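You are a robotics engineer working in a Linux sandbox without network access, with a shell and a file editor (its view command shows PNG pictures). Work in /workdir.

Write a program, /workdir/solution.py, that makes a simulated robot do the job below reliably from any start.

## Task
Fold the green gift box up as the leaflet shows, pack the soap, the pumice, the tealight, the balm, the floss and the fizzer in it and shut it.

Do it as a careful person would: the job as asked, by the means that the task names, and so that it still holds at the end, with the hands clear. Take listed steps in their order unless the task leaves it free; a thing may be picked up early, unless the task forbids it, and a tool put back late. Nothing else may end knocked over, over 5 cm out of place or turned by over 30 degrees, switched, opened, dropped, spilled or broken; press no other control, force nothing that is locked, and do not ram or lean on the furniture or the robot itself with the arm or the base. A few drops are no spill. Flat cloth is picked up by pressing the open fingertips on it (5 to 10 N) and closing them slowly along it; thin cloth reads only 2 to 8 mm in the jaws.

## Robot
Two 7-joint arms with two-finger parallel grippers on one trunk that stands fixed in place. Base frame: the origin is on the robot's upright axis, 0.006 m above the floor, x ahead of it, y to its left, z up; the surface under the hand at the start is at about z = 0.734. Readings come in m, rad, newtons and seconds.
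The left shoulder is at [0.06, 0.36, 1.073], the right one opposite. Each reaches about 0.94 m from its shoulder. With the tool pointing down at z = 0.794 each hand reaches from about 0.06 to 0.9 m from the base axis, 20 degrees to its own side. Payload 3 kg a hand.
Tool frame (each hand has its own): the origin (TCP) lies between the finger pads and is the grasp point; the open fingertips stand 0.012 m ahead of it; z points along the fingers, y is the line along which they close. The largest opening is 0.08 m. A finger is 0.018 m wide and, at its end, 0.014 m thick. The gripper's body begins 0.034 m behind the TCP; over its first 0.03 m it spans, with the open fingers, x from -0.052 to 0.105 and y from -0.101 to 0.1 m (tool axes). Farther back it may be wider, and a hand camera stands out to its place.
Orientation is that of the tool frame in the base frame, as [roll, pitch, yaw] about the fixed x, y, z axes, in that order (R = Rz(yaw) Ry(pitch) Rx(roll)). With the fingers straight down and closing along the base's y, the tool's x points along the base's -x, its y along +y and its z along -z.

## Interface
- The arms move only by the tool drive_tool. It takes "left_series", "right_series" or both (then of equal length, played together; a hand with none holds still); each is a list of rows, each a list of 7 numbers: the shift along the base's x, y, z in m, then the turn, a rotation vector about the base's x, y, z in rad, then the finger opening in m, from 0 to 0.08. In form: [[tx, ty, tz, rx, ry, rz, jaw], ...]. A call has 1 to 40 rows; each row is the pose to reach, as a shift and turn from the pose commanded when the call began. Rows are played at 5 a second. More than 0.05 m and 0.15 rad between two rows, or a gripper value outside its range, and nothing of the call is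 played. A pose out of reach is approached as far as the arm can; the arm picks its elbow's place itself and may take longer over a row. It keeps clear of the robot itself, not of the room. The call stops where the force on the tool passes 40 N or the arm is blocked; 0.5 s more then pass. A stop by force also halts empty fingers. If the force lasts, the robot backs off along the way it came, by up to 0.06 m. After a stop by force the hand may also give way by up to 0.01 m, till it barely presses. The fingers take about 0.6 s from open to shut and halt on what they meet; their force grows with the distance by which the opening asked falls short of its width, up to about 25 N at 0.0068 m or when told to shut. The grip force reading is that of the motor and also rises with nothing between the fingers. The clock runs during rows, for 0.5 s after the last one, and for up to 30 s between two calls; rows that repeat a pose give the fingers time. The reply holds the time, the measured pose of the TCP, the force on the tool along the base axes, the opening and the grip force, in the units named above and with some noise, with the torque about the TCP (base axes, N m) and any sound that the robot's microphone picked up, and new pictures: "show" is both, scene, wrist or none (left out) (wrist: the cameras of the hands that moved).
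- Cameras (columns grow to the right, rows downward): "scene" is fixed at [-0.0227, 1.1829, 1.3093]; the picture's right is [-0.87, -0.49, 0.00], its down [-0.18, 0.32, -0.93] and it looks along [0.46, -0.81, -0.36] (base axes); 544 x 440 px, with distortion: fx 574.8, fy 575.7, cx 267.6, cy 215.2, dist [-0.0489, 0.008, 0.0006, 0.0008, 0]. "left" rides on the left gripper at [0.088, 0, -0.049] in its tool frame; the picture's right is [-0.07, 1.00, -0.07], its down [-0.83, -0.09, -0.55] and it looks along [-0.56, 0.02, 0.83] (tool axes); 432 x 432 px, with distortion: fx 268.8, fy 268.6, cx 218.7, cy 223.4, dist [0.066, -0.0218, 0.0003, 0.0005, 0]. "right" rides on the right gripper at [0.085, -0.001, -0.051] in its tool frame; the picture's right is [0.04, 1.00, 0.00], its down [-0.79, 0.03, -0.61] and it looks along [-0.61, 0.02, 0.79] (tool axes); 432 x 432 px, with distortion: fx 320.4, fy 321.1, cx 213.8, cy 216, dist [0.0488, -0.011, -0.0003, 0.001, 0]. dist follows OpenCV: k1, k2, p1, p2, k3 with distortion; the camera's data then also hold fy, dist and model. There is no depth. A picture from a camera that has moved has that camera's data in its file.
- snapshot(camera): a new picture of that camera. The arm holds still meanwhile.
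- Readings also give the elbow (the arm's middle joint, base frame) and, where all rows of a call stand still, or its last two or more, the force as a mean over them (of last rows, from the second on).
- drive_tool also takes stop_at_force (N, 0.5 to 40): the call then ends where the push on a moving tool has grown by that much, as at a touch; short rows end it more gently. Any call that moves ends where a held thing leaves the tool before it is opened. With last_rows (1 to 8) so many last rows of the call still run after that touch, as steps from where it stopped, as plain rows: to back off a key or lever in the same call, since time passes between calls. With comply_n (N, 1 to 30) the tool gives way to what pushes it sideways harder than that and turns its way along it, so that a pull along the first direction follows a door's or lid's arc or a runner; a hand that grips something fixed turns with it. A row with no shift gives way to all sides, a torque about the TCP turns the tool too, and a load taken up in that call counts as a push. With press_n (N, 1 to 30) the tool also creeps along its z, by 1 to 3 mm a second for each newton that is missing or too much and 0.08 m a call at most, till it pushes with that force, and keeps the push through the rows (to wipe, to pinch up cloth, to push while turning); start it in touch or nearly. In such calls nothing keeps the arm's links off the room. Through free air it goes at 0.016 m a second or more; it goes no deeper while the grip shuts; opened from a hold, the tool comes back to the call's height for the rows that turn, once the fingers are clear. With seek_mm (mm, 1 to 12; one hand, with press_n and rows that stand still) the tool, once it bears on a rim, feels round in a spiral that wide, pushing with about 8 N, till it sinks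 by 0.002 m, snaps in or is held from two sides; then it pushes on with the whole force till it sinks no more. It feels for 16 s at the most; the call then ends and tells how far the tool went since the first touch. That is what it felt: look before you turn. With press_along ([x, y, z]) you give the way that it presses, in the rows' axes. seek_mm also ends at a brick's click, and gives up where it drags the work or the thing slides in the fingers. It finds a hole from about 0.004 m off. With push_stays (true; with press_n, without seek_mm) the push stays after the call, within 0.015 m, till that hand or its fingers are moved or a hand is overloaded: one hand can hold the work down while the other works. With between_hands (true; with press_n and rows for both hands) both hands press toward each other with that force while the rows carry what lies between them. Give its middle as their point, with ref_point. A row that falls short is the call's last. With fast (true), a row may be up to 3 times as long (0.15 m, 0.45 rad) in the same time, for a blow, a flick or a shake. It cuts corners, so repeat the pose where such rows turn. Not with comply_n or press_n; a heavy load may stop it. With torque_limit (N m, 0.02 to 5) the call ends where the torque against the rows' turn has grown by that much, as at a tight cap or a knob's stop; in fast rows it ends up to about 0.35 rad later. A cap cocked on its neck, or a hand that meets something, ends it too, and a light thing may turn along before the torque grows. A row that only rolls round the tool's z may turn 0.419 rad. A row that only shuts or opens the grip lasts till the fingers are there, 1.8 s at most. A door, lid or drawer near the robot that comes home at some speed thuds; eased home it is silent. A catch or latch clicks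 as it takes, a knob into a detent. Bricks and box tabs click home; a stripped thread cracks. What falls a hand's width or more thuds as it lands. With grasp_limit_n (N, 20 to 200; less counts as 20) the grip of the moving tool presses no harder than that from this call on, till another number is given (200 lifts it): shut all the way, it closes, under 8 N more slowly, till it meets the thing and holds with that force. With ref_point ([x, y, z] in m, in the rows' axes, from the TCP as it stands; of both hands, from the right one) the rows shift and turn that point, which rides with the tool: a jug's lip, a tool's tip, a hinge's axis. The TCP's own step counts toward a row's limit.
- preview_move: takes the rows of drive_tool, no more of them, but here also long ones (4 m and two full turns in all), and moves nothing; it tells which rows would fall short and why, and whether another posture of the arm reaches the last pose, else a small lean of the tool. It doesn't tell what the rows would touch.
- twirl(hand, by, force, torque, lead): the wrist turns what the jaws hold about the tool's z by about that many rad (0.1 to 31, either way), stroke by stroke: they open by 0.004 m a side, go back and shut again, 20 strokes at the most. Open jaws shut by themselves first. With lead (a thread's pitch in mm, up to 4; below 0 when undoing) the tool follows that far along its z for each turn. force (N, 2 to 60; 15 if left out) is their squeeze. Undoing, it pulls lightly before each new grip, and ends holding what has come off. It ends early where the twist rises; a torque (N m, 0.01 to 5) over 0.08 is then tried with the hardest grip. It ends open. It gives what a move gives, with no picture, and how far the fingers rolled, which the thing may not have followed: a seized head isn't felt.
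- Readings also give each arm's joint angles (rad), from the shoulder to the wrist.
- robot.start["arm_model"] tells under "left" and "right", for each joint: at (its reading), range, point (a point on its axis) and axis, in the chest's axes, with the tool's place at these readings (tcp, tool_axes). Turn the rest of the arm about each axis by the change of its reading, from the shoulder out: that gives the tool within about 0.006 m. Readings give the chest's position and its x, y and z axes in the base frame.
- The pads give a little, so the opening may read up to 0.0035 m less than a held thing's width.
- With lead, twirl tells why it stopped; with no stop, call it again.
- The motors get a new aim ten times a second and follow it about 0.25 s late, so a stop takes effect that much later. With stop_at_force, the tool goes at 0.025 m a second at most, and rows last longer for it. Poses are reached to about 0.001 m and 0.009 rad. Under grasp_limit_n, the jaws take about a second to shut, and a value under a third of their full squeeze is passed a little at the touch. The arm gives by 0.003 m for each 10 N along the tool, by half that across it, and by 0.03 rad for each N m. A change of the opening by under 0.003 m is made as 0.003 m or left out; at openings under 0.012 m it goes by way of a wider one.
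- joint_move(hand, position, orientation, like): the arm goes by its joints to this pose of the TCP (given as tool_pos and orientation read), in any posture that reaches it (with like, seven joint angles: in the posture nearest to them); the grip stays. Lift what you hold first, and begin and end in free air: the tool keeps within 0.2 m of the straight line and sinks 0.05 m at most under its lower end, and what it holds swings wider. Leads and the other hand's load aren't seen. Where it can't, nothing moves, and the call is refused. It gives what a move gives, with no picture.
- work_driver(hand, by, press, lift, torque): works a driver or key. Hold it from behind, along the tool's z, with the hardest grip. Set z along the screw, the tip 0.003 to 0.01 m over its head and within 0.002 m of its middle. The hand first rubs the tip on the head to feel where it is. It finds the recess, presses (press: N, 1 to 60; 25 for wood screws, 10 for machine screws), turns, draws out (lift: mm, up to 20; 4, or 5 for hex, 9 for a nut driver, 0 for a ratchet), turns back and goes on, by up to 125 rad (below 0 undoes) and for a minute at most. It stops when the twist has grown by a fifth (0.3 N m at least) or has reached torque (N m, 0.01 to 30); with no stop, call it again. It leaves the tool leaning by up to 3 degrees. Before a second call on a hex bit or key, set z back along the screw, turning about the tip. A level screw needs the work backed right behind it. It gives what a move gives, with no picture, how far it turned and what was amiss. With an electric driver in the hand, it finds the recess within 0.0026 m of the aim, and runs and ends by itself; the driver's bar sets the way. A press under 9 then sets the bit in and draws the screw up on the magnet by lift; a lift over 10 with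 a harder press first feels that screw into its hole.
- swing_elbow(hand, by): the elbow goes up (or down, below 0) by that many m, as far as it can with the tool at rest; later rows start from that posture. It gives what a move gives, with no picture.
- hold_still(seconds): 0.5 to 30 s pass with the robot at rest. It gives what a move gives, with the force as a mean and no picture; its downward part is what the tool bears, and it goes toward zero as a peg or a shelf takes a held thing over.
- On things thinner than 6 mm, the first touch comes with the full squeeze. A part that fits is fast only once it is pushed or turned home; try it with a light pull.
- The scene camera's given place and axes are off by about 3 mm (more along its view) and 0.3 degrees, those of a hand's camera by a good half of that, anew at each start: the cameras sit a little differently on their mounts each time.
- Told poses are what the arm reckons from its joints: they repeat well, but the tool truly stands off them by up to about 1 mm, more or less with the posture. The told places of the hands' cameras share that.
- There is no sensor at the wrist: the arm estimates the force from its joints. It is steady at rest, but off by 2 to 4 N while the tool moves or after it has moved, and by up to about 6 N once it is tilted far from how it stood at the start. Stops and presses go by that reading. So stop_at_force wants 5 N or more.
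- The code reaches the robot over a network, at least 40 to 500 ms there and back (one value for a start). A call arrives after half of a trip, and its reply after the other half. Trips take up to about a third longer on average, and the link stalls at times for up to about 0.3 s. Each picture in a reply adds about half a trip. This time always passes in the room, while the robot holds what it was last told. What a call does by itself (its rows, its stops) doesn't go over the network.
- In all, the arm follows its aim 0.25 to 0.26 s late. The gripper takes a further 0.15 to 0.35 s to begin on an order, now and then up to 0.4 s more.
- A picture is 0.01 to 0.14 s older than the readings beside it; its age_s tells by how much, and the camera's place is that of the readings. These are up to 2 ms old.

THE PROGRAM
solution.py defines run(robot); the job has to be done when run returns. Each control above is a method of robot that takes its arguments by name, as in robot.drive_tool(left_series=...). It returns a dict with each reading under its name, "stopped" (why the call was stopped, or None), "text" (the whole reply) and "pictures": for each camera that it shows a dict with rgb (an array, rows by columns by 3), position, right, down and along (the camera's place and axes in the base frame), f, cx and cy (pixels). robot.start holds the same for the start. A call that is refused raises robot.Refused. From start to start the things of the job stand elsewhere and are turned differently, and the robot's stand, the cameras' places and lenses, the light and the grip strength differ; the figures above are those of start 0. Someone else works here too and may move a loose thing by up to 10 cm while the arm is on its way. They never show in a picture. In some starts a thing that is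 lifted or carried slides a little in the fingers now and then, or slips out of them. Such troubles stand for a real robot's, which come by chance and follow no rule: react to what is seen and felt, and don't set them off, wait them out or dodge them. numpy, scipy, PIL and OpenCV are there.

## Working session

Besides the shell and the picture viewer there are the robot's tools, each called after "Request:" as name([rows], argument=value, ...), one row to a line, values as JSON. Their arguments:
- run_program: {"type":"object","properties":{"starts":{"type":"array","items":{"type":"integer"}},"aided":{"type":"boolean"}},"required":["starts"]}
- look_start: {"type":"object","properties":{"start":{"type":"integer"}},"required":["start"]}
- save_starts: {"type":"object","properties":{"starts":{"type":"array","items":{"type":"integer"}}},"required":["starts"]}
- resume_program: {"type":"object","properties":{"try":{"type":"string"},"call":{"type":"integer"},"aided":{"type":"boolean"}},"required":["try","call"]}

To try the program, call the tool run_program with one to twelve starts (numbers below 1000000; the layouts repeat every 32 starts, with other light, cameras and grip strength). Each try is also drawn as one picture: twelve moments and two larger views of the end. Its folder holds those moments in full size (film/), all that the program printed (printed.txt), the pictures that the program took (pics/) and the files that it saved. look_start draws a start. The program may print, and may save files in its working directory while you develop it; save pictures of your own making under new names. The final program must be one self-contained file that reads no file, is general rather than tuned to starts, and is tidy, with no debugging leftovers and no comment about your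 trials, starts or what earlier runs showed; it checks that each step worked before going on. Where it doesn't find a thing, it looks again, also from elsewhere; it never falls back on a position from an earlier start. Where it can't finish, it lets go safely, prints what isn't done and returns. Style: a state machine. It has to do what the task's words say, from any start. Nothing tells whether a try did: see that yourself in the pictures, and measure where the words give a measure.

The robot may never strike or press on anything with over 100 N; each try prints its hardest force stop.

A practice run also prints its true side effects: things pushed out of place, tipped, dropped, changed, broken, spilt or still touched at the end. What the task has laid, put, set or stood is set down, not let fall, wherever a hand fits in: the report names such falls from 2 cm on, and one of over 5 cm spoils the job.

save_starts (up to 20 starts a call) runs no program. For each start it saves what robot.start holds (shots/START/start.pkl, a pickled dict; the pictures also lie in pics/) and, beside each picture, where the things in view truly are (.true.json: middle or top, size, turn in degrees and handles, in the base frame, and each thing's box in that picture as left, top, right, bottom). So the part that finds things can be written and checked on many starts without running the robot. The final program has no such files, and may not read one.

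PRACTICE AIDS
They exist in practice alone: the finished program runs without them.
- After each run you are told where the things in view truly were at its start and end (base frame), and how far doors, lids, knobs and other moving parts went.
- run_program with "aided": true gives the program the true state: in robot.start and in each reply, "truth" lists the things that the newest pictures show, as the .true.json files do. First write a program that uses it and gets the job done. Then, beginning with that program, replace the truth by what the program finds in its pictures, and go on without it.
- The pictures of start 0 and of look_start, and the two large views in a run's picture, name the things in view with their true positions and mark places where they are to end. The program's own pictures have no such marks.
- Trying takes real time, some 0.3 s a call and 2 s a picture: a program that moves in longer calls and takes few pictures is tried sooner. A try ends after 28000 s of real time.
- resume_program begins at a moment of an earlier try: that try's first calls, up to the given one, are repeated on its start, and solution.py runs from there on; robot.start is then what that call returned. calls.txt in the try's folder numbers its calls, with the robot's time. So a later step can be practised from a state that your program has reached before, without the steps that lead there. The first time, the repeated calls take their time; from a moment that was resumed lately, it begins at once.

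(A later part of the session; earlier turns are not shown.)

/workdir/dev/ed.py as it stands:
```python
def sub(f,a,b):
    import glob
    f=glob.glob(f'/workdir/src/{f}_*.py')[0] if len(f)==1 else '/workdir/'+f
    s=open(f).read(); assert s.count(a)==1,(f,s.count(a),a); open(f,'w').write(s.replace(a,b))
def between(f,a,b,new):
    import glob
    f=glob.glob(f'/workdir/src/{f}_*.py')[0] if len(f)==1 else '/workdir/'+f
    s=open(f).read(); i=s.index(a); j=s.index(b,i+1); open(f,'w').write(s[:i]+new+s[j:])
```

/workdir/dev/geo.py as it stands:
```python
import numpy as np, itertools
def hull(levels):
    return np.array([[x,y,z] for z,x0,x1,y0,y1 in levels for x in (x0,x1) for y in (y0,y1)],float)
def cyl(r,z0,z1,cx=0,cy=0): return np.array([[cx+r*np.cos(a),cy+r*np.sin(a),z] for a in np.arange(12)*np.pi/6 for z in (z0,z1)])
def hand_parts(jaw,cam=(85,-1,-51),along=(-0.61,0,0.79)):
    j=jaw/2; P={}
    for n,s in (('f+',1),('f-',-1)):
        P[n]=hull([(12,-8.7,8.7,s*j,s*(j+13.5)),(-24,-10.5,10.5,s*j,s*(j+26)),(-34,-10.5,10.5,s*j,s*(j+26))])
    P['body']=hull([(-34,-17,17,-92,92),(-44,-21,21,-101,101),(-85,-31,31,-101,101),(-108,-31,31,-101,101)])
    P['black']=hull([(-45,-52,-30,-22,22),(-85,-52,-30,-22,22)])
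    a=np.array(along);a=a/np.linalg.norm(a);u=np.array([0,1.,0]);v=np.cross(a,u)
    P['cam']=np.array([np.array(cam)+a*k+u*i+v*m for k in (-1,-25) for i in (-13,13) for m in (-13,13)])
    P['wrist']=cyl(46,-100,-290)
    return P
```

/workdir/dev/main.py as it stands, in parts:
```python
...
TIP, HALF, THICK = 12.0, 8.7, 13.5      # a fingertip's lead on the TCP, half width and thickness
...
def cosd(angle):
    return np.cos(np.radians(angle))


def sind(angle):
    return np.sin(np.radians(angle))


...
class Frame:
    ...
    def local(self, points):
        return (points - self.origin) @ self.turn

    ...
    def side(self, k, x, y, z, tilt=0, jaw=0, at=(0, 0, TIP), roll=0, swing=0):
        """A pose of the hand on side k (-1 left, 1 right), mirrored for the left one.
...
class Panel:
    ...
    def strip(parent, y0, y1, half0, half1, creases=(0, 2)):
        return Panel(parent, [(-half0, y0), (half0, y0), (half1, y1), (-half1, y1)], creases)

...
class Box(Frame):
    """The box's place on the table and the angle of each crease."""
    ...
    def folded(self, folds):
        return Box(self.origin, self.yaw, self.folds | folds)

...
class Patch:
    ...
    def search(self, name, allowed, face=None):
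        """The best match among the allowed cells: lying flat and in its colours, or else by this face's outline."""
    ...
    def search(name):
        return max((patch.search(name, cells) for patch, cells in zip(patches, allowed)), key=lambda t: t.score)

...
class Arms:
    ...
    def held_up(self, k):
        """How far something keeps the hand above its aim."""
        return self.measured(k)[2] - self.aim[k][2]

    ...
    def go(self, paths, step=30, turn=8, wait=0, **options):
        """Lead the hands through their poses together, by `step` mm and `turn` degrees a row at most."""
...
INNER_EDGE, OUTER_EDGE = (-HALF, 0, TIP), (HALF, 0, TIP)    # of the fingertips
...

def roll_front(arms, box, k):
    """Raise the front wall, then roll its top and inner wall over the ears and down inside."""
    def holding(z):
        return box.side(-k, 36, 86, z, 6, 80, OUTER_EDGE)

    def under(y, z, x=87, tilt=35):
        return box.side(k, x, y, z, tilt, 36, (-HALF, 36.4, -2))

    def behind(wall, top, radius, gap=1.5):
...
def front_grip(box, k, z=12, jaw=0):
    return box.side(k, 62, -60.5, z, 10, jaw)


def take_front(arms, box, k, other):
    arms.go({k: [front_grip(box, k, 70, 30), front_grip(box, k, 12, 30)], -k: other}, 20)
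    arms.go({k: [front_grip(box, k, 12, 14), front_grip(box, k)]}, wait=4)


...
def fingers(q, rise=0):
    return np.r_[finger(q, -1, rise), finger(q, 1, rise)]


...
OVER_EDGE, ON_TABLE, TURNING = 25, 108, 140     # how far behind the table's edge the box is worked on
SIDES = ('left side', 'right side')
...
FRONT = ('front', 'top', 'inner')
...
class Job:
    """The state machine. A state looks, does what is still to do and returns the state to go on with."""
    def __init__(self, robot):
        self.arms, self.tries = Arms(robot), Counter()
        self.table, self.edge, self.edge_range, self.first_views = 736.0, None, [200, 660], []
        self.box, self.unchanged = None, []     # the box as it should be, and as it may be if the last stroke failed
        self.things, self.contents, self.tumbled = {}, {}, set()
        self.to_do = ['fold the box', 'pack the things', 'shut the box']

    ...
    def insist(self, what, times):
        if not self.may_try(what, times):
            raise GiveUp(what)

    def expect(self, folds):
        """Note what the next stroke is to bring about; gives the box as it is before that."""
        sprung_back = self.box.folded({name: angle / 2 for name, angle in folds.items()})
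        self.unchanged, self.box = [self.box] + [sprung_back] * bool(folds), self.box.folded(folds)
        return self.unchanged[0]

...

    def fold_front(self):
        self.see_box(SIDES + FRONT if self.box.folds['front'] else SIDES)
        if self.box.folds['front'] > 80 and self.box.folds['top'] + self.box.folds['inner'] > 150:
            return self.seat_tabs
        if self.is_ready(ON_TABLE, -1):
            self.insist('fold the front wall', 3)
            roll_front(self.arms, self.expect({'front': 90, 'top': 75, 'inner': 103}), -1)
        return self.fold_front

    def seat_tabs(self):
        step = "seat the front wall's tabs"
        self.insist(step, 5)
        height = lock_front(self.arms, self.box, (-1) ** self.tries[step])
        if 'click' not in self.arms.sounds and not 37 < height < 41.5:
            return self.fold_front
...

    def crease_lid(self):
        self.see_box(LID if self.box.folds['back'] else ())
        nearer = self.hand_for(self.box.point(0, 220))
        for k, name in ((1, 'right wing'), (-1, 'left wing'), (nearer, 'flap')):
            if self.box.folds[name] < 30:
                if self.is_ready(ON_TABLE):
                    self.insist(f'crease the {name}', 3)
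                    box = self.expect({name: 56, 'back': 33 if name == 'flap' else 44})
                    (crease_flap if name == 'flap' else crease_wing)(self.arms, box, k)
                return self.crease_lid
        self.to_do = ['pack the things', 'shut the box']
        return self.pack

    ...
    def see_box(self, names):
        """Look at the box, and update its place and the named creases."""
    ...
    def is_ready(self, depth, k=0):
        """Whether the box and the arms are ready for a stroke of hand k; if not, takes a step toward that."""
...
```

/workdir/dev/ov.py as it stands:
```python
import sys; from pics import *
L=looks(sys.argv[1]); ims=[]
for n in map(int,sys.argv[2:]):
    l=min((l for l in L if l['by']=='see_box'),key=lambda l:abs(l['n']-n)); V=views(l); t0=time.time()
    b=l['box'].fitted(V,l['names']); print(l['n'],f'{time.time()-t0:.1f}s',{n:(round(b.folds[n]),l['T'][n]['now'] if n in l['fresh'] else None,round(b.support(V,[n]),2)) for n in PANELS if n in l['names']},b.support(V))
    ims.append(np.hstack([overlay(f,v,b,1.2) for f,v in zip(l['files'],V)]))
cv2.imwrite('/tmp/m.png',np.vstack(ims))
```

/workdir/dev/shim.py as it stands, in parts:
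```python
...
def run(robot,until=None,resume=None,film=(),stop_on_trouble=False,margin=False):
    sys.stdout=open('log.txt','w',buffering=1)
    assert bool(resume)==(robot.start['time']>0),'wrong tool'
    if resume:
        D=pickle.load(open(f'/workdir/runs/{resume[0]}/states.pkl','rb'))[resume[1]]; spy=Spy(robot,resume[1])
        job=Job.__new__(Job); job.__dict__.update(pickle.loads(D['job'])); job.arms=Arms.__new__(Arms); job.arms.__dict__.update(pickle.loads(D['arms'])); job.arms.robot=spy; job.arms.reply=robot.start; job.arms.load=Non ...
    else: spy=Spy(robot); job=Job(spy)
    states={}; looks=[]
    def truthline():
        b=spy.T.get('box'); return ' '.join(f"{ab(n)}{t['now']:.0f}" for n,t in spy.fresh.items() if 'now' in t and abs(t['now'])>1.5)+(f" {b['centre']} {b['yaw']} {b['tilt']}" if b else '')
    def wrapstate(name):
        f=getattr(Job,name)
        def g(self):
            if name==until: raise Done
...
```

```bash
cd /workdir && awk '$1>=172 && $1<=188' runs/058_start2/detail.txt | sed 's/ q\[[^]]*\]//g' | cut -c1-150; grep -n "def front" -A48 dev/man.py | cut -c1-200 | head -90; cat dev/sim.py | wc; ls dev
```

```text
172 travel 684 |[ 0.2  1.3 -0.4] F[ 0  0 -2] w79.5 |[-0.6  0.  -0.1] F[ 2 -1  1] w79.7 
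173 roll_front 805 |[ 0.3  0.5 -0.4] F[-2 -1  2] w36.4 |[ 0.  -0.1 -0.5] F[-1  1  0] w79.7 
174 roll_front 806 |[-0.6 -0.7 -0.1] F[-2  0  0] w36.4 |[ 0.2 -0.3  7.8] F[-4 -4 20] w79.7 
175 roll_front 807 |[-0.8 -0.9  0.8] F[-5 -1  2] w36.0 |[ 1.1 -0.2  7.8] F[-2 -2 18] w79.7 
176 roll_front 808 |[-0.5 -0.1  0.6] F[-4  2  3] w40.0 |[ 1.2 -0.1  7.8] F[-1 -1 17] w79.7 
177 roll_front 809 |[-1.8 -0.2  0.9] F[-8 -1  2] w39.8 |[ 1.3 -0.1  7.9] F[-1 -2 18] w79.7 
178 roll_front 809 |[ 1.3 -0.3  2.6] F[2 1 6] w40.7 |[1.6 0.  7.9] F[-2 -1 18] w79.7 
179 roll_front 811 |[-0.2 -0.3  1.8] F[-3 -2  5] w25.5 |[1.  0.4 7.9] F[-2 -2 19] w79.7 
180 roll_front 812 |[-0.  -0.4  1.5] F[-4 -1  6] w25.5 |[-0.4 -0.2 -0.2] F[ 1 -2  0] w79.7 
181 roll_front 814 |[ 1.  -0.2  1.5] F[ 1 -2  5] w22.7 |[-0.4  0.  -0.4] F[ 1 -2  0] w79.7 
182 roll_front 814 |[ 0.1 -0.4  0.4] F[-2  0  2] w16.1 |[-0.5  0.  -0.4] F[ 1 -2  0] w79.7 
183 roll_front 814 |[ 0.1 -0.2  0.2] F[-2  1  2] w12.3 |[-0.4  0.  -0.4] F[ 0 -2  0] w79.7 
184 roll_front 814 |[ 0.2 -0.5  0.3] F[-1  1  0] w9.2 |[-0.4  0.  -0.4] F[ 1 -2  0] w79.7 
185 roll_front 816 |[ 0.3 -0.5  0.6] F[-1  1  0] w30.5 |[-0.4  0.  -0.4] F[ 1 -2  0] w79.7 
186 roll_front 817 |[ 0.6  0.2 -0.3] F[ 1 -1 -1] w30.5 |[-0.3  0.1 -0.5] F[ 0 -2  0] w79.7 
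187 travel 684 |[-0.2 -0.6  0.3] F[-2  0  0] w79.9 |[-0.8 -0.5  0.1] F[ 1  2 -1] w79.7 
44:def front1(g,B,k):
45-    h=B.hand(k); o=other(h); H=hold(g,B,-k,x=36,y=86,tilt=6,jaw=80); H[2][2]-=2
46-    def C(y,z,x=87,t=35,s=14): return B.side(k,x,y,z,t,36,(-8.7,18+13.5+0.35*s,12-s))
47-    g.go({o:H[:2],h:[C(-128,80,110),C(-128,10,110)]},v=20); g.go({o:H[2],h:C(-128,-1,110)},v=2.5)
48-    g.go({h:[C(-128,-1),C(-126,22),C(-113,44),C(-95,58),C(-78,63),C(-62,64)]},v=6,show='both',hold=10); g.rep('f1')
49-    g.go({h:[C(-95,58),C(-118,45),C(-150,45,90)]},v=10,show='both'); g.rep('f1 rel')
50:def front2(g,B,k):
51-    h=B.hand(k)
52-    J=40
53-    def E(fw,top,r,off=1.5): return B.side(k,50,*chain(fw,top,r,off),10,J,(0,J/2+13.5,12))
54-    def I(a,r=25): return B.side(k,50,-57+r*cosd(a)+1.5*sind(a),39.5-r*sind(a)+1.5*cosd(a)+1.5,10,J,(0,J/2,12))
55-    def F(y,z,j=J,x=50,t=10): return B.side(k,x,y,z,t,j,(0,j/2,12))
56-    g.go({h:[E(30,0,35,8)]},v=12)
57-    for f,a in ((E,(60,0,35)),(E,(90,0,35,5)),(E,(90,20,35)),(E,(90,45,36)),(E,(90,70,40)),(I,(0,)),(I,(25,)),(I,(50,)),(I,(70,))):
58-        g.go({h:[f(*a)]},v=4,w=4,show='both'); g.rep(f'e{a}',[h])
59:def front3(g,B,k):
60-    h=B.hand(k); o=other(h)
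61-    def F(y,z,j,x=50,t=8): return B.side(k,x,y,z,t,j,(0,j/2,12))
62-    g.go({h:[F(-42,10,40),F(-40,4.5,40)]+[F(-40,4.5,j) for j in (36,32,28,25)]},v=4,hold=1,show='both'); g.rep('dn',[h])
63-    g.go({o:g.up(o,B.c[2]+70)},v=15,show='both'); g.rep('free',[h])
64-    for j in (20,16,12,6):
65-        g.go({h:[F(-65.5+max(j,10)-(2 if j<10 else 0),4.5,j)]},v=3,show='both',hold=2); g.rep(f'j{j}',[h]); print(g.o[h+'_finger_force'])
66-    g.go({h:[F(-60.5+15,4.5,30)]},hold=3,show='both'); g.rep('open',[h])
67-    g.go({h:[F(-60.5+15,70,30)]},hold=3,show='both'); g.rep('up',[h])
68:def front4(g,B,k):
69-    h=B.hand(k)
70-    def P(z): return B.side(k,0,-59.5,z,0,0,(0,7,12))
71-    g.go({other(h):B.side(-k,160,40,90,0,80)}); g.go({h:[P(60),P(48)]},v=15,hold=2)
72-    for z in (42,40,38,36,34,32):
73-        g.go({h:P(z)},v=2,hold=2,show='both'); g.rep(f'p{z}',[h])
74-    g.go({h:P(70)},v=10,show='both'); g.rep('up',[h])
75-def grip_front(B,k,z=12,j=0): return B.side(k,62,-60.5,z,10,j)
76-def wing(g,B,k,first):
77-    h=B.hand(k); o=other(h); X=B.R[:,0]
78-    def H(b,x=100,t=35,J=80,r=126): return B.side(k,x,64+r*cosd(b)+1.5,1.5+r*sind(b)-23,t,J,(-8.7,J/2,12))
79-    def W(w,j,up=0): return B.side(k,86.7+9*cosd(w),64-9*sind(w),117,25,j,(-8.7,0,12+up),daz=-w)
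80-    g.go({o:[grip_front(B,-k,70,30),grip_front(B,-k,12,30)],h:B.side(k,150,150,110,20,80)},v=20)
81-    g.go({o:[grip_front(B,-k,12,14),grip_front(B,-k)]},hold=4)
82-    if first:
83-        T=[turn(grip_front(B,-k),B.p(0,-65.5,0),X,a) for a in (0,10,20)]
84-        g.go({o:T},w=4,show='both'); g.rep('tilt')
85-        g.go({h:[H(37,140),H(37)]},v=15)
86-        g.go({o:T[::-1]},w=4,show='both'); g.rep('level')
87-    else: g.go({h:[H(34,140),H(34)]},v=15)
88-    g.go({o:grip_front(B,-k,10)},v=2)
89-    g.go({h:[H(50),H(65),H(80,98,30),H(90,96,25,r=138)]},v=10,show='both',hold=5); g.rep('up')
90-    g.go({h:[H(90,96,25,J,138) for J in (70,60,50,40,30,20,12)]+[W(0,0)]},hold=4,show='both'); g.rep('pinch')
91-    g.go({h:[W(w,0) for w in range(15,106,15)]},w=8,hold=10,show='both'); g.rep('twist')
92-    g.go({h:[W(80,0),W(60,0),W(60,25)]},hold=3); g.go({h:[W(60,25,60)]},v=10,show='both'); g.rep('rel')
93-    g.go({h:B.side(k,130,60,190,5,30)})
94-def flap(g,B,k,b=46):
95-    h=B.hand(k)
96-    def P(b,j,roll=0,dy=0,dz=0): return B.side(k,45,64+156.3*cosd(b)+dy,1.5+156.3*sind(b)+dz,10,j,(0,0,12+4),roll=roll)
97-    g.go({h:[P(b,70,0,10,70),P(b,70,0,10,0)]},v=15,show='both'); g.rep('straddle')
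98-    g.go({h:[P(b,j,0,min(10,j/2-1.5)) for j in (50,35,28,22,16,10,3,0)]},hold=3,show='both'); g.rep('pinch')
99-    g.go({h:[P(35,0,15),P(22,0,35)]},v=8,w=5,hold=10,show='both'); g.rep('fold')
100-    g.go({h:[P(35,0,0),P(35,40)]},v=8,w=5,hold=3,show='both'); g.rep('back')
101-    g.go({h:[P(45,40,0,0,70)]},v=10,show='both'); g.rep('rel')
102-def ungrip(g,B,k):
103-    g.go({B.hand(k):grip_front(B,k,12,30)},hold=2); g.go({B.hand(k):grip_front(B,k,70,30)})
104-LAY=[('pumice', 41, 33, 125), ('soap', 14, -21, 179), ('balm', 59, -9, 65), ('fizzer', -9, 35, 58), ('floss', -54, 13, 104), ('tealight', -44, -30, 0)]
105-def pack(g,B,IT):
106-    for n,x,y,ga in LAY:
107-        (px,py),yaw,w,ht=IT[n]; h='left' if py>B.c[1] else 'right'; z=B.c[2]
108-        az=(B.yaw+ga+90-90)%180+90; a0=az if yaw is None else (yaw-90)%180+90
109-        o=other(h); home=pose((450,300 if o=='left' else -350,z+150),90 if o=='left' else 270,jaw=80)
110-        tip=ht-11
111-        g.go({o:[g.up(o,z+150),home],h:[g.up(h,z+130),pose((px,py,z+130),a0,jaw=w+16),pose((px,py,z+tip),a0,jaw=w+16)]},v=40)
112-        g.go({h:pose((px,py,z+tip),a0,jaw=0)},hold=3,grasp_limit_n=20); f0=g.r.hold_still(seconds=.5)[h+'_wrist_force']
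113-        g.go({h:[pose((px,py,z+60),a0)]}); f1=g.r.hold_still(seconds=.5)[h+'_wrist_force']; print(n,f0,f1,g.o[h+'_finger_force'])
114-        g.go({h:[pose((px,py,z+130),a0),pose(B.p(x,y,130),az),pose(B.p(x,y,40),az)]},v=40)
115-        g.go({h:[pose(B.p(x,y,tip+4),az)]},v=6,hold=1); g.rep('down',[h]); j=g.o[h+'_width']*1000+5
116-        g.go({h:[pose(B.p(x,y,tip+4),az,jaw=j)]},hold=3); g.go({h:[pose(B.p(x,y,80),az,jaw=j)]},v=15,show='both'); g.rep('placed',[h])
    134     609    9942
__pycache__
air.py
ed.py
f
geo.py
k1.py
k2.py
k3.py
k4.py
k5.py
k6.py
k7.py
k8.py
k9.py
kin.py
l
lay.py
lay2.py
lib0.py
lib1.py
main.py
man.py
mk
mont.py
o1.py
o2.py
ortho.py
ov.py
pics.py
shim.py
sim.py
t1.py
t2.py
t3.py
use
v1.py
v10.py
v11.py
v2.py
v3.py
v4.py
v5.py
v6.py
v7.py
v8.py
v9.py
vis0.py
```

```bash
cd /workdir/dev && python - <<'E'
from ed import *
between('e',"def roll_front","def take_front",'''def front_grip(box, k, z=12, jaw=0, y=-60.5):
    return box.side(k, 62, y, z, 11, jaw)


def roll_front(arms, box, k):
    """Raise the front wall, roll its top and inner wall over the ears and down inside, and pinch them together."""
    def holding(z):
        return box.side(-k, 36, 86, z, 6, 80, OUTER_EDGE)

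    def under(y, z, x=87, tilt=35):
        return box.side(k, x, y, z, tilt, 36, (-HALF, 36.4, -2))

    def behind(wall, top, radius, gap=1.5):
        c, s = cosd(wall + top), sind(wall + top)
        return box.side(k, 50, -64 - 38 * cosd(wall) - radius * c - gap * s, 1.5 + 38 * sind(wall) + radius * s - gap * c,
                        10, 40, (0, 20 + THICK, TIP))

    def cupping(wall, jaw=80, roll=30, gap=1.5, up=0):
        return box.side(k, 54, -64 - 38 * cosd(wall) - gap, max(1.5 + 38 * sind(wall), 15) + up, 10, jaw,
                        (0, -jaw / 2, TIP - 6), roll)

    def over(angle):
        c, s = cosd(angle), sind(angle)
        return box.side(k, 54 + angle / 10, -57 + 25 * c + 1.5 * s, 41 - 25 * s + 1.5 * c, 10, 40, (0, 20, TIP))

    def astride(inner, jaw, z=5):
        return front_grip(box, k, z, jaw, inner - jaw / 2)

    wall, creased = box.folds['front'], box.folds['top'] + box.folds['inner'] > 60
    approach = ([cupping(wall, gap=9, up=up) for up in (60, 5)] if creased else
                [under(-128, 80, 110, 15), under(-128, 10, 110)])
    arms.go({-k: [holding(60), holding(7)], k: approach}, 20)
    arms.go({-k: holding(-5)}, 2.5)
    if creased:
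        arms.go({k: [*map(cupping, np.linspace(wall, 90, 6)), *(cupping(90, jaw, 34) for jaw in range(72, 31, -8))]}, 4, wait=1)
        arms.go({k: cupping(90, 32, 15)}, 3, 4)
    else:
        arms.go({k: [under(-128, -1, 110), *(under(*yz) for yz in (
            (-128, -1), (-126, 22), (-113, 44), (-95, 58), (-78, 63), (-62, 64)))]}, 6, wait=12)
        arms.go({k: [under(-95, 58), under(-118, 45), under(-150, 45, 90), behind(30, 0, 35, 8)]}, 11)
        arms.go({k: [behind(60, 0, 35), behind(90, 0, 35, 5), behind(90, 20, 35), behind(90, 45, 36), behind(90, 70, 40),
                     over(0)]}, 3, 4)
    arms.go({k: [*map(over, (25, 50, 70)), astride(-42, 40, 10)]}, 3, 4)
    arms.go({k: [astride(-40, jaw) for jaw in (40, 36, 32, 28, 25)]}, 4, wait=1)
    arms.go({-k: holding(60)}, 15)
    for inner, jaw in ((-45.5, 20), (-49.5, 16), (-53.5, 12), (-57.5, 6)):
        arms.go({k: astride(inner, jaw)}, 3, wait=2)


def straddle_front(arms, box, k):
    arms.go({k: front_grip(box, k, 70, 34)})
    arms.go({k: front_grip(box, k, 5, 34)}, 12)
    arms.go({k: front_grip(box, k, 5, 13)}, wait=3)


def lock_front(arms, box, k):
    """With the double wall pinched so that its tabs meet their slots, press them home; gives its height."""
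    def pressing(z):
        return box.side(-k, 62, -58, z, 13, at=(0, 7, TIP))

    arms.go({-k: [pressing(70), pressing(50)], k: front_grip(box, k, 5)}, 15)
    arms.go({-k: pressing(33)}, 2.5, wait=2)
    arms.go({k: front_grip(box, k, 5, 13)}, wait=3)
    arms.go({-k: pressing(31)}, 2.5, wait=8)
    height = 31 + arms.held_up(-k)
    arms.go({-k: [pressing(48), pressing(70)], k: [front_grip(box, k, z, 30) for z in (5, 70)]}, 8)
    return height


''')
between('g',"    def fold_front","    def crease_lid",'''    def fold_front(self):
        self.see_box(SIDES + FRONT if self.box.folds['front'] else SIDES)
        rolled = self.box.folds['front'] > 80 and self.box.folds['top'] + self.box.folds['inner'] > 150
        if rolled and self.tabs_seated:
            self.box = self.box.folded(dict.fromkeys(FRONT + SIDES + ('left front ear', 'right front ear'), 90))
            return self.crease_lid
        if self.is_ready(ON_TABLE, -1):
            self.insist('fold the front wall and seat its tabs', 5)
            box = self.expect(dict.fromkeys(FRONT, 90))
            (straddle_front if rolled else roll_front)(self.arms, box, -1)
            self.tabs_seated = 37 < lock_front(self.arms, box, -1) < 41.5 or 'click' in self.arms.sounds
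        return self.fold_front

''')
sub('g',"        self.things, self.contents, self.tumbled","        self.tabs_seated = False\n        self.things, self.contents, self.tumbled")
sub('dev/shim.py',"job=Job.__new__(Job); job.__dict__","job=Job.__new__(Job); job.tabs_seated=False; job.__dict__")
E
./mk; python - <<'E'
from main import *
np.set_printoptions(precision=1,suppress=True)
b=Box((500,0,740),-90)
for k in (-1,1):
    q=b.side(k,54,-87,32,10,80,(0,-40,6),30); print(b.local(fingers(q))[[2,8]])
E
```

```text
[[-53.1 -84.   26.9]
 [-60.  -14.7  66.3]]
[[ 60.  -14.7  66.3]
 [ 53.1 -84.   26.9]]
```

```bash
cd /workdir/dev && python - <<'E'
from ed import *
sub('g',"            box = self.expect(dict.fromkeys(FRONT, 90))\n","            box, self.arms.sounds = self.expect(dict.fromkeys(FRONT, 90)), ''\n")
E
cd ..; dev/use "stop_on_trouble=2,resume=('058_start2',199),film=('roll_front',)"
```

```text
(no output)
```

Request:
resume_program(try="058_start2", call=199, aided=true)

```text
start 2: the program ran to its end; ended at 819 s after 190 calls; force stops 0; side effects: none; picture: runs/059_start2/film.png
truly, at the start (base frame, m): green gift box middle [0.565, -0.05, 0.744], turned -91.0 degrees; soap middle [0.594, -0.245, 0.751], turned -68.0 degrees; green gift box inside top [0.567, -0.05, 0.745], turned -91.0 degrees; pumice middle [0.498, -0.224, 0.752], turned -56.0 degrees; tealight middle [0.531, -0.448, 0.751], turned 33.0 degrees; balm middle [0.578, 0.2, 0.752], turned -120.0 degrees; floss middle [0.712, 0.224, 0.751], turned -158.0 degrees; fizzer middle [0.531, 0.302, 0.752], turned -125.0 degrees; green gift box right front ear middle [0.479, -0.159, 0.744], turned to 0.0 degrees (shut 90.0, open 0.0); green gift box right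 side middle [0.563, -0.161, 0.744], turned to 0.0 degrees (shut 90.0, open 0.0); green gift box front wall middle [0.482, -0.049, 0.744], turned to -0.0 degrees (shut 90.0, open 0.0); green gift box wall top middle [0.459, -0.048, 0.744], turned to -0.0 degrees (shut 90.0, open 0.0); green gift box inner wall middle [0.437, -0.048, 0.744], turned to 0.0 degrees (shut 90.0, open 0.0); green gift box right back ear middle [0.645, -0.162, 0.744], turned to 0.0 degrees (shut 90.0, open 0.0); green gift box left front ear middle [0.482, 0.062, 0.744], turned to 0.0 degrees (shut 90.0, open 0.0); green gift box left side middle [0.567, 0.061, 0.744], turned to 0.0 degrees (shut 90.0, open 0.0)
truly, at the end (base frame, m): green gift box inside top [0.505, 0.001, 0.745], turned -92.0 degrees; green gift box left lid wing middle [0.511, 0.088, 0.769], turned to 87.6 degrees (shut 90.0, open 0.0); green gift box right lid wing middle [0.504, -0.087, 0.769], turned to 86.9 degrees (shut 90.0, open 0.0); green gift box left side middle [0.507, 0.092, 0.763], turned to 91.5 degrees (shut 90.0, open 0.0); green gift box right side middle [0.499, -0.091, 0.763], turned to 89.4 degrees (shut 90.0, open 0.0); green gift box lid middle [0.51, 0.0, 0.783], turned to 92.5 degrees (shut 90.0, open 0.0); green gift box back wall middle [0.568, -0.002, 0.763], turned to 86.5 degrees (shut 90.0, open 0.0); green gift box wall top middle [0.442, 0.003, 0.782], turned to 93.5 degrees (shut 90.0, open 0.0); green gift box lid flap middle [0.45, 0.003, 0.769], turned to 86.4 degrees (shut 90.0, open 0.0); green gift box inner wall middle [0.446, 0.003, 0.763], turned to 85.4 degrees (shut 90.0, open 0.0); green gift box front wall middle [0.439, 0.003, 0.763], turned to 89.2 degrees (shut 90.0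, open 0.0); leaflet middle [0.973, -0.068, 0.875], turned -93.0 degrees
truly, parts that move: green gift box right front ear turns from 90 (shut) to 0 (open) degrees: 0 at the start, 0 to 89 on the way, 89 at the end; green gift box right side turns from 90 (shut) to 0 (open) degrees: 0 at the start, 0 to 92.1 on the way, 89.4 at the end; green gift box front wall turns from 90 (shut) to 0 (open) degrees: -0 at the start, -0 to 91.5 on the way, 89.2 at the end; green gift box wall top turns from 90 (shut) to 0 (open) degrees: -0 at the start, -0 to 98.6 on the way, 93.5 at the end; green gift box inner wall turns from 90 (shut) to 0 (open) degrees: 0 at the start, 0 to 110.2 on the way, 85.4 at the end; green gift box right back ear turns from 90 (shut) to 0 (open) degrees: 0 at the start, 0 to 89.3 on the way, 89.2 at the end; green gift box left front ear turns from 90 (shut) to 0 (open) degrees: 0 at the start, 0 to 105.8 on the way, 89.5 at the end; green gift box left side turns from 90 (shut) to 0 (open) degrees: 0 at the start, 0 to 92.1 on the way, 91.5 at the end
```

```bash
cd /workdir && dev/l
```

```text
== 059_start2/
> fold_front 199 t405  box sup 0.86 err [-0.8 -0.6] -0.0 at [  0. 108.] -0 fr 55 to 49 in 65/59 ls 92/92 rs 92/92
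  roll_front -1 F 3 21 
   heard 217 click, click
  lock_front -1 F 3 29 40.8
> fold_front 219 t447  box sup 0.90 err [-0.6 -1.1] 0.4 at [ -3. 109.] 0 fr 89 to 72/85 in 78/94 ls 92/92 rs 92/92
> crease_lid 222 t449  box sup 0.84 err [-1.1 -1.3] 0.4 at [ -3. 108.] 0 
  crease_wing 1 F 9 7 
> crease_lid 240 t490  box sup 0.80 err [-1.6 -2.1] -0.3 at [ -2. 109.] 0 ba 42/42 li 1/0 fl 6/0 lw -3/0 rw 59/57
  crease_wing -1 F 10 12 
> crease_lid 256 t527  box sup 0.75 err [-1.4 -1.6] -0.5 at [ -3. 108.] 0 ba 43/43 li 2/0 fl 4/1 lw 55/56 rw 47/56
  crease_flap 1 F 6 10 
> crease_lid 269 t555  box sup 0.82 err [-1.  -1.8] -0.4 at [ -4. 108.] 0 ba 34/34 li 1/-0 fl 33/56 lw 55/56 rw 58/56
> pack 272 t558  box sup 0.81 err [-1.  -2.2] -0.4 at [ -3. 108.] 0 ba 34/34 li 1/-0 fl 54/56 lw 55/56 rw 59/56
  saw soap 0.81 e[-0.6 -0.8] -1 w-0 
  slot [0. 0.] room 5.0
  set_down  F 2 2 
> pack 289 t594  box sup 0.83 err [-1.4 -1.3] -0.4 at [ -4. 108.] 0 ba 33/34 li 1/-0 fl 52/56 lw 57/56 rw 58/56
  in: soap 0.60 e[-0.8 -0. ] -0 w-0 r5;
  saw pumi 0.98 e[-0.2  0.1] -0 w-0 
  slot [0. 1.] room 3.7
  set_down  F 2 2 
> pack 303 t624  box sup 0.83 err [-1.3 -1.4] -0.4 at [ -4. 108.] 0 ba 33/34 li 1/-0 fl 52/56 lw 56/56 rw 58/56
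  in: pumi 0.98 e[-0.7 -0. ] -2 w-0 r4;
  saw teal 0.94 e[-1.3 -0.2] w1 
  slot [-2. -3.] room 4.0
  set_down  F 2 3 
> pack 317 t654  box sup 0.83 err [-1.2 -1.4] -0.4 at [ -4. 108.] 0 ba 33 li 1/-0 fl 52/56 lw 57/56 rw 58/56
  in: teal 0.97 e[-1.4 -1.2] w1 r7;
  saw balm 0.91 e[-0.1 -0.6] w-0 
  slot [ 0. -0.] room 4.1
  set_down  F 2 2 
> pack 332 t686  box sup 0.83 err [-1.2 -1.2] -0.4 at [ -4. 108.] 0 ba 33 li 1/-0 fl 52/56 lw 57/56 rw 58/56
  in: balm 0.86 e[-0.6  0.9] w2 r6;
  saw flos 0.92 e[-0.4 -0.9] -1 w-1 
  slot [-0. -2.] room 1.6
  set_down  F 3 2 
> pack 348 t721  box sup 0.83 err [-1.3 -1.3] 0.4 at [ -3. 105.] -1 ba 33 li 2/-0 fl 52/56 lw 57/56 rw 58/56
  in: flos 0.85 e[-1.5  0.1] 1 w-2 r6;
  saw fizz 0.69 e[-0.4 -1.5] w-0 
  slot [-1. -0.] room 4.4
  set_down  F 1 1 
> pack 362 t751  box sup 0.84 err [-1.2 -1.3] 0.4 at [ -3. 105.] -1 ba 33 li 2/-0 fl 52/56 lw 57/56 rw 58/56
  in: soap 0.61 e[-1.1  0.5] 0 w-1 r5; pumi 0.98 e[-0.4 -0.7] -3 w-1 r4; teal 0.97 e[-1.1  0.1] w1 r5; balm 0.88 e[-0.6  1.5] w2 r6; flos 0.85 e[-1.5  0.1] 0 w-2 r6; fizz 0.89 e[-1.1  0.4] w1 r6;
> shut_lid 365 t754  lower_lid 1 F 30 7 
  tuck_flap 1 F 13 5 
  press_lid 1 F 3 17 40.7
> check_lid 384 t813  box sup 0.83 err [-1.1 -1.6] -0.6 at [ -3. 107.] -1 ba 86/86 li 93/92 fl 90/86 lw 72/88 rw 114/87
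The box is folded, packed and shut.
end 389 818 cpu 21
```

View /workdir/runs/059_start2/film.png

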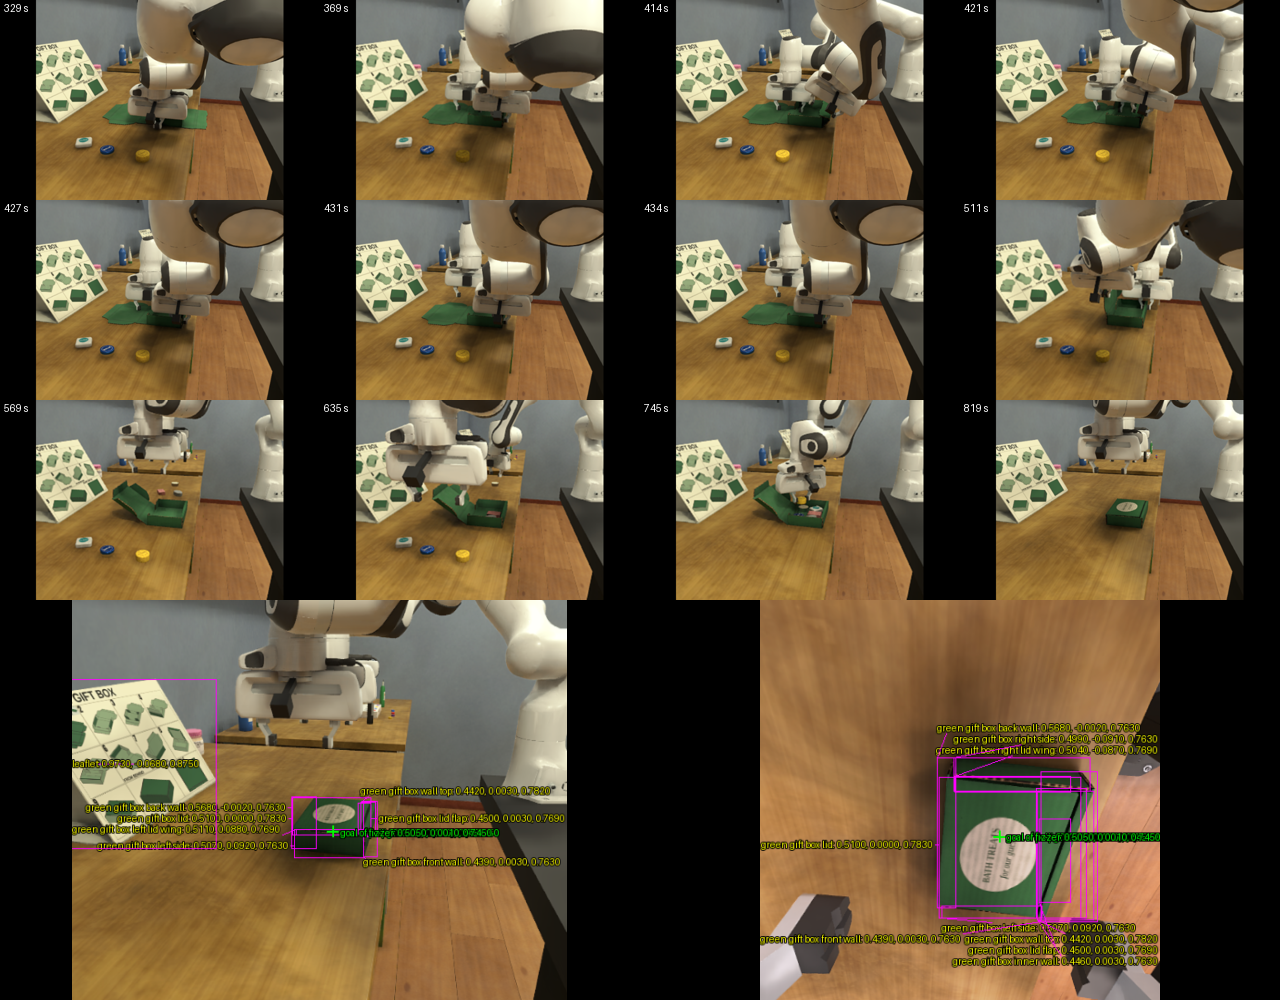

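```bash
cd /workdir/dev && python - <<'E'
from ed import *
sub('g',"rolled = self.box.folds['front'] > 80 and self.box.folds['top'] + self.box.folds['inner'] > 150","rolled = self.box.folds['front'] > 80")
E
cat > /workdir/dev/s <<'E'
#!/usr/bin/env python3
# short log: only unusual lines.  s [n runs | run names]
import sys,os,re
R='/workdir/runs/'; a=sys.argv[1:] or ['1']; ds=sorted(os.listdir(R))
ds=ds[-int(a[0]):] if len(a[0])<3 else [d for d in ds if d[:3] in a]
for d in ds:
    print('==',d); out=[]
    for l in open(R+d+'/log.txt'):
        l=l.rstrip(); m=re.search(r'> (\w+) (\d+) t\d+  box sup ([\d.]+)(?: err \[\s*(\S+)\s+(\S+)\s*\] (\S+))? at',l)
        if m:
            bad=float(m[3])<.68 or m[4] and (max(abs(float(m[4])),abs(float(m[5])))>3.5 or abs(float(m[6]))>1.5) or any(abs(int(x)-int(y))>(30 if n in('to','in','fl') else 14) for n,x,y in re.findall(r'(\w+) (-?\d+)/(-?\d+)',l)) or m[1]=='check_lid'
            out.append('\n'+l+'\n' if bad else ''.join(re.findall(r'\[-?1 err [^]]*\]\]',l))+f'{m[1][:4]}{m[2]}'); continue
        m=re.search(r'  (\w+) (-?1)? F (\d+) (\d+) (.*)$',l)
        if m:
            if m[1]!='set_down' or max(int(m[3]),int(m[4]))>6: out.append(''.join(re.findall(r'> \w+ (\d+) ',l))+m[1].upper()[:6]+(m[2] or '')+(f'(F{m[3]},{m[4]})' if max(int(m[3]),int(m[4]))>24 or m[1]=='set_down' else '')+(f'={m[5]}' if m[5] else ''))
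            continue
        m=re.match(r'  slot .* room (\S+)',l)
        if m and float(m[1])>1: continue
        if l.startswith('  saw') or l.startswith('  in:'):
            ps=re.findall(r'(\w+) ([\d.]+) e\[\s*(\S+)\s+(\S+)\s*\]([^;]*)',l)
            bad=[' '.join(p) for p in ps if float(p[1])<.45 or max(abs(float(p[2])),abs(float(p[3])))>3.5 or 'TILT' in p[4] or '(' in p[4] or re.search(r'r(-\d+|0)\b',p[4])]
            if l.startswith('  saw'): out.append(l[6:10])
            if bad: out.append('{'+';'.join(bad)+'}')
            continue
        l=l.replace('; the commanded pose is now the measured one','').replace(' (the readings are from after the stop)','').replace('the force on the tool passed its limit','F').replace('> find_box 0 t0','').replace("'",'')
        out.append('click' if 'click' in l else '\n'+l[:260]+'\n')
    print(re.sub(r'\n *\n','\n',' '.join(out)).strip())
E
chmod +x /workdir/dev/s; cd ..; dev/use "stop_on_trouble=4"
```

```text
(no output)
```

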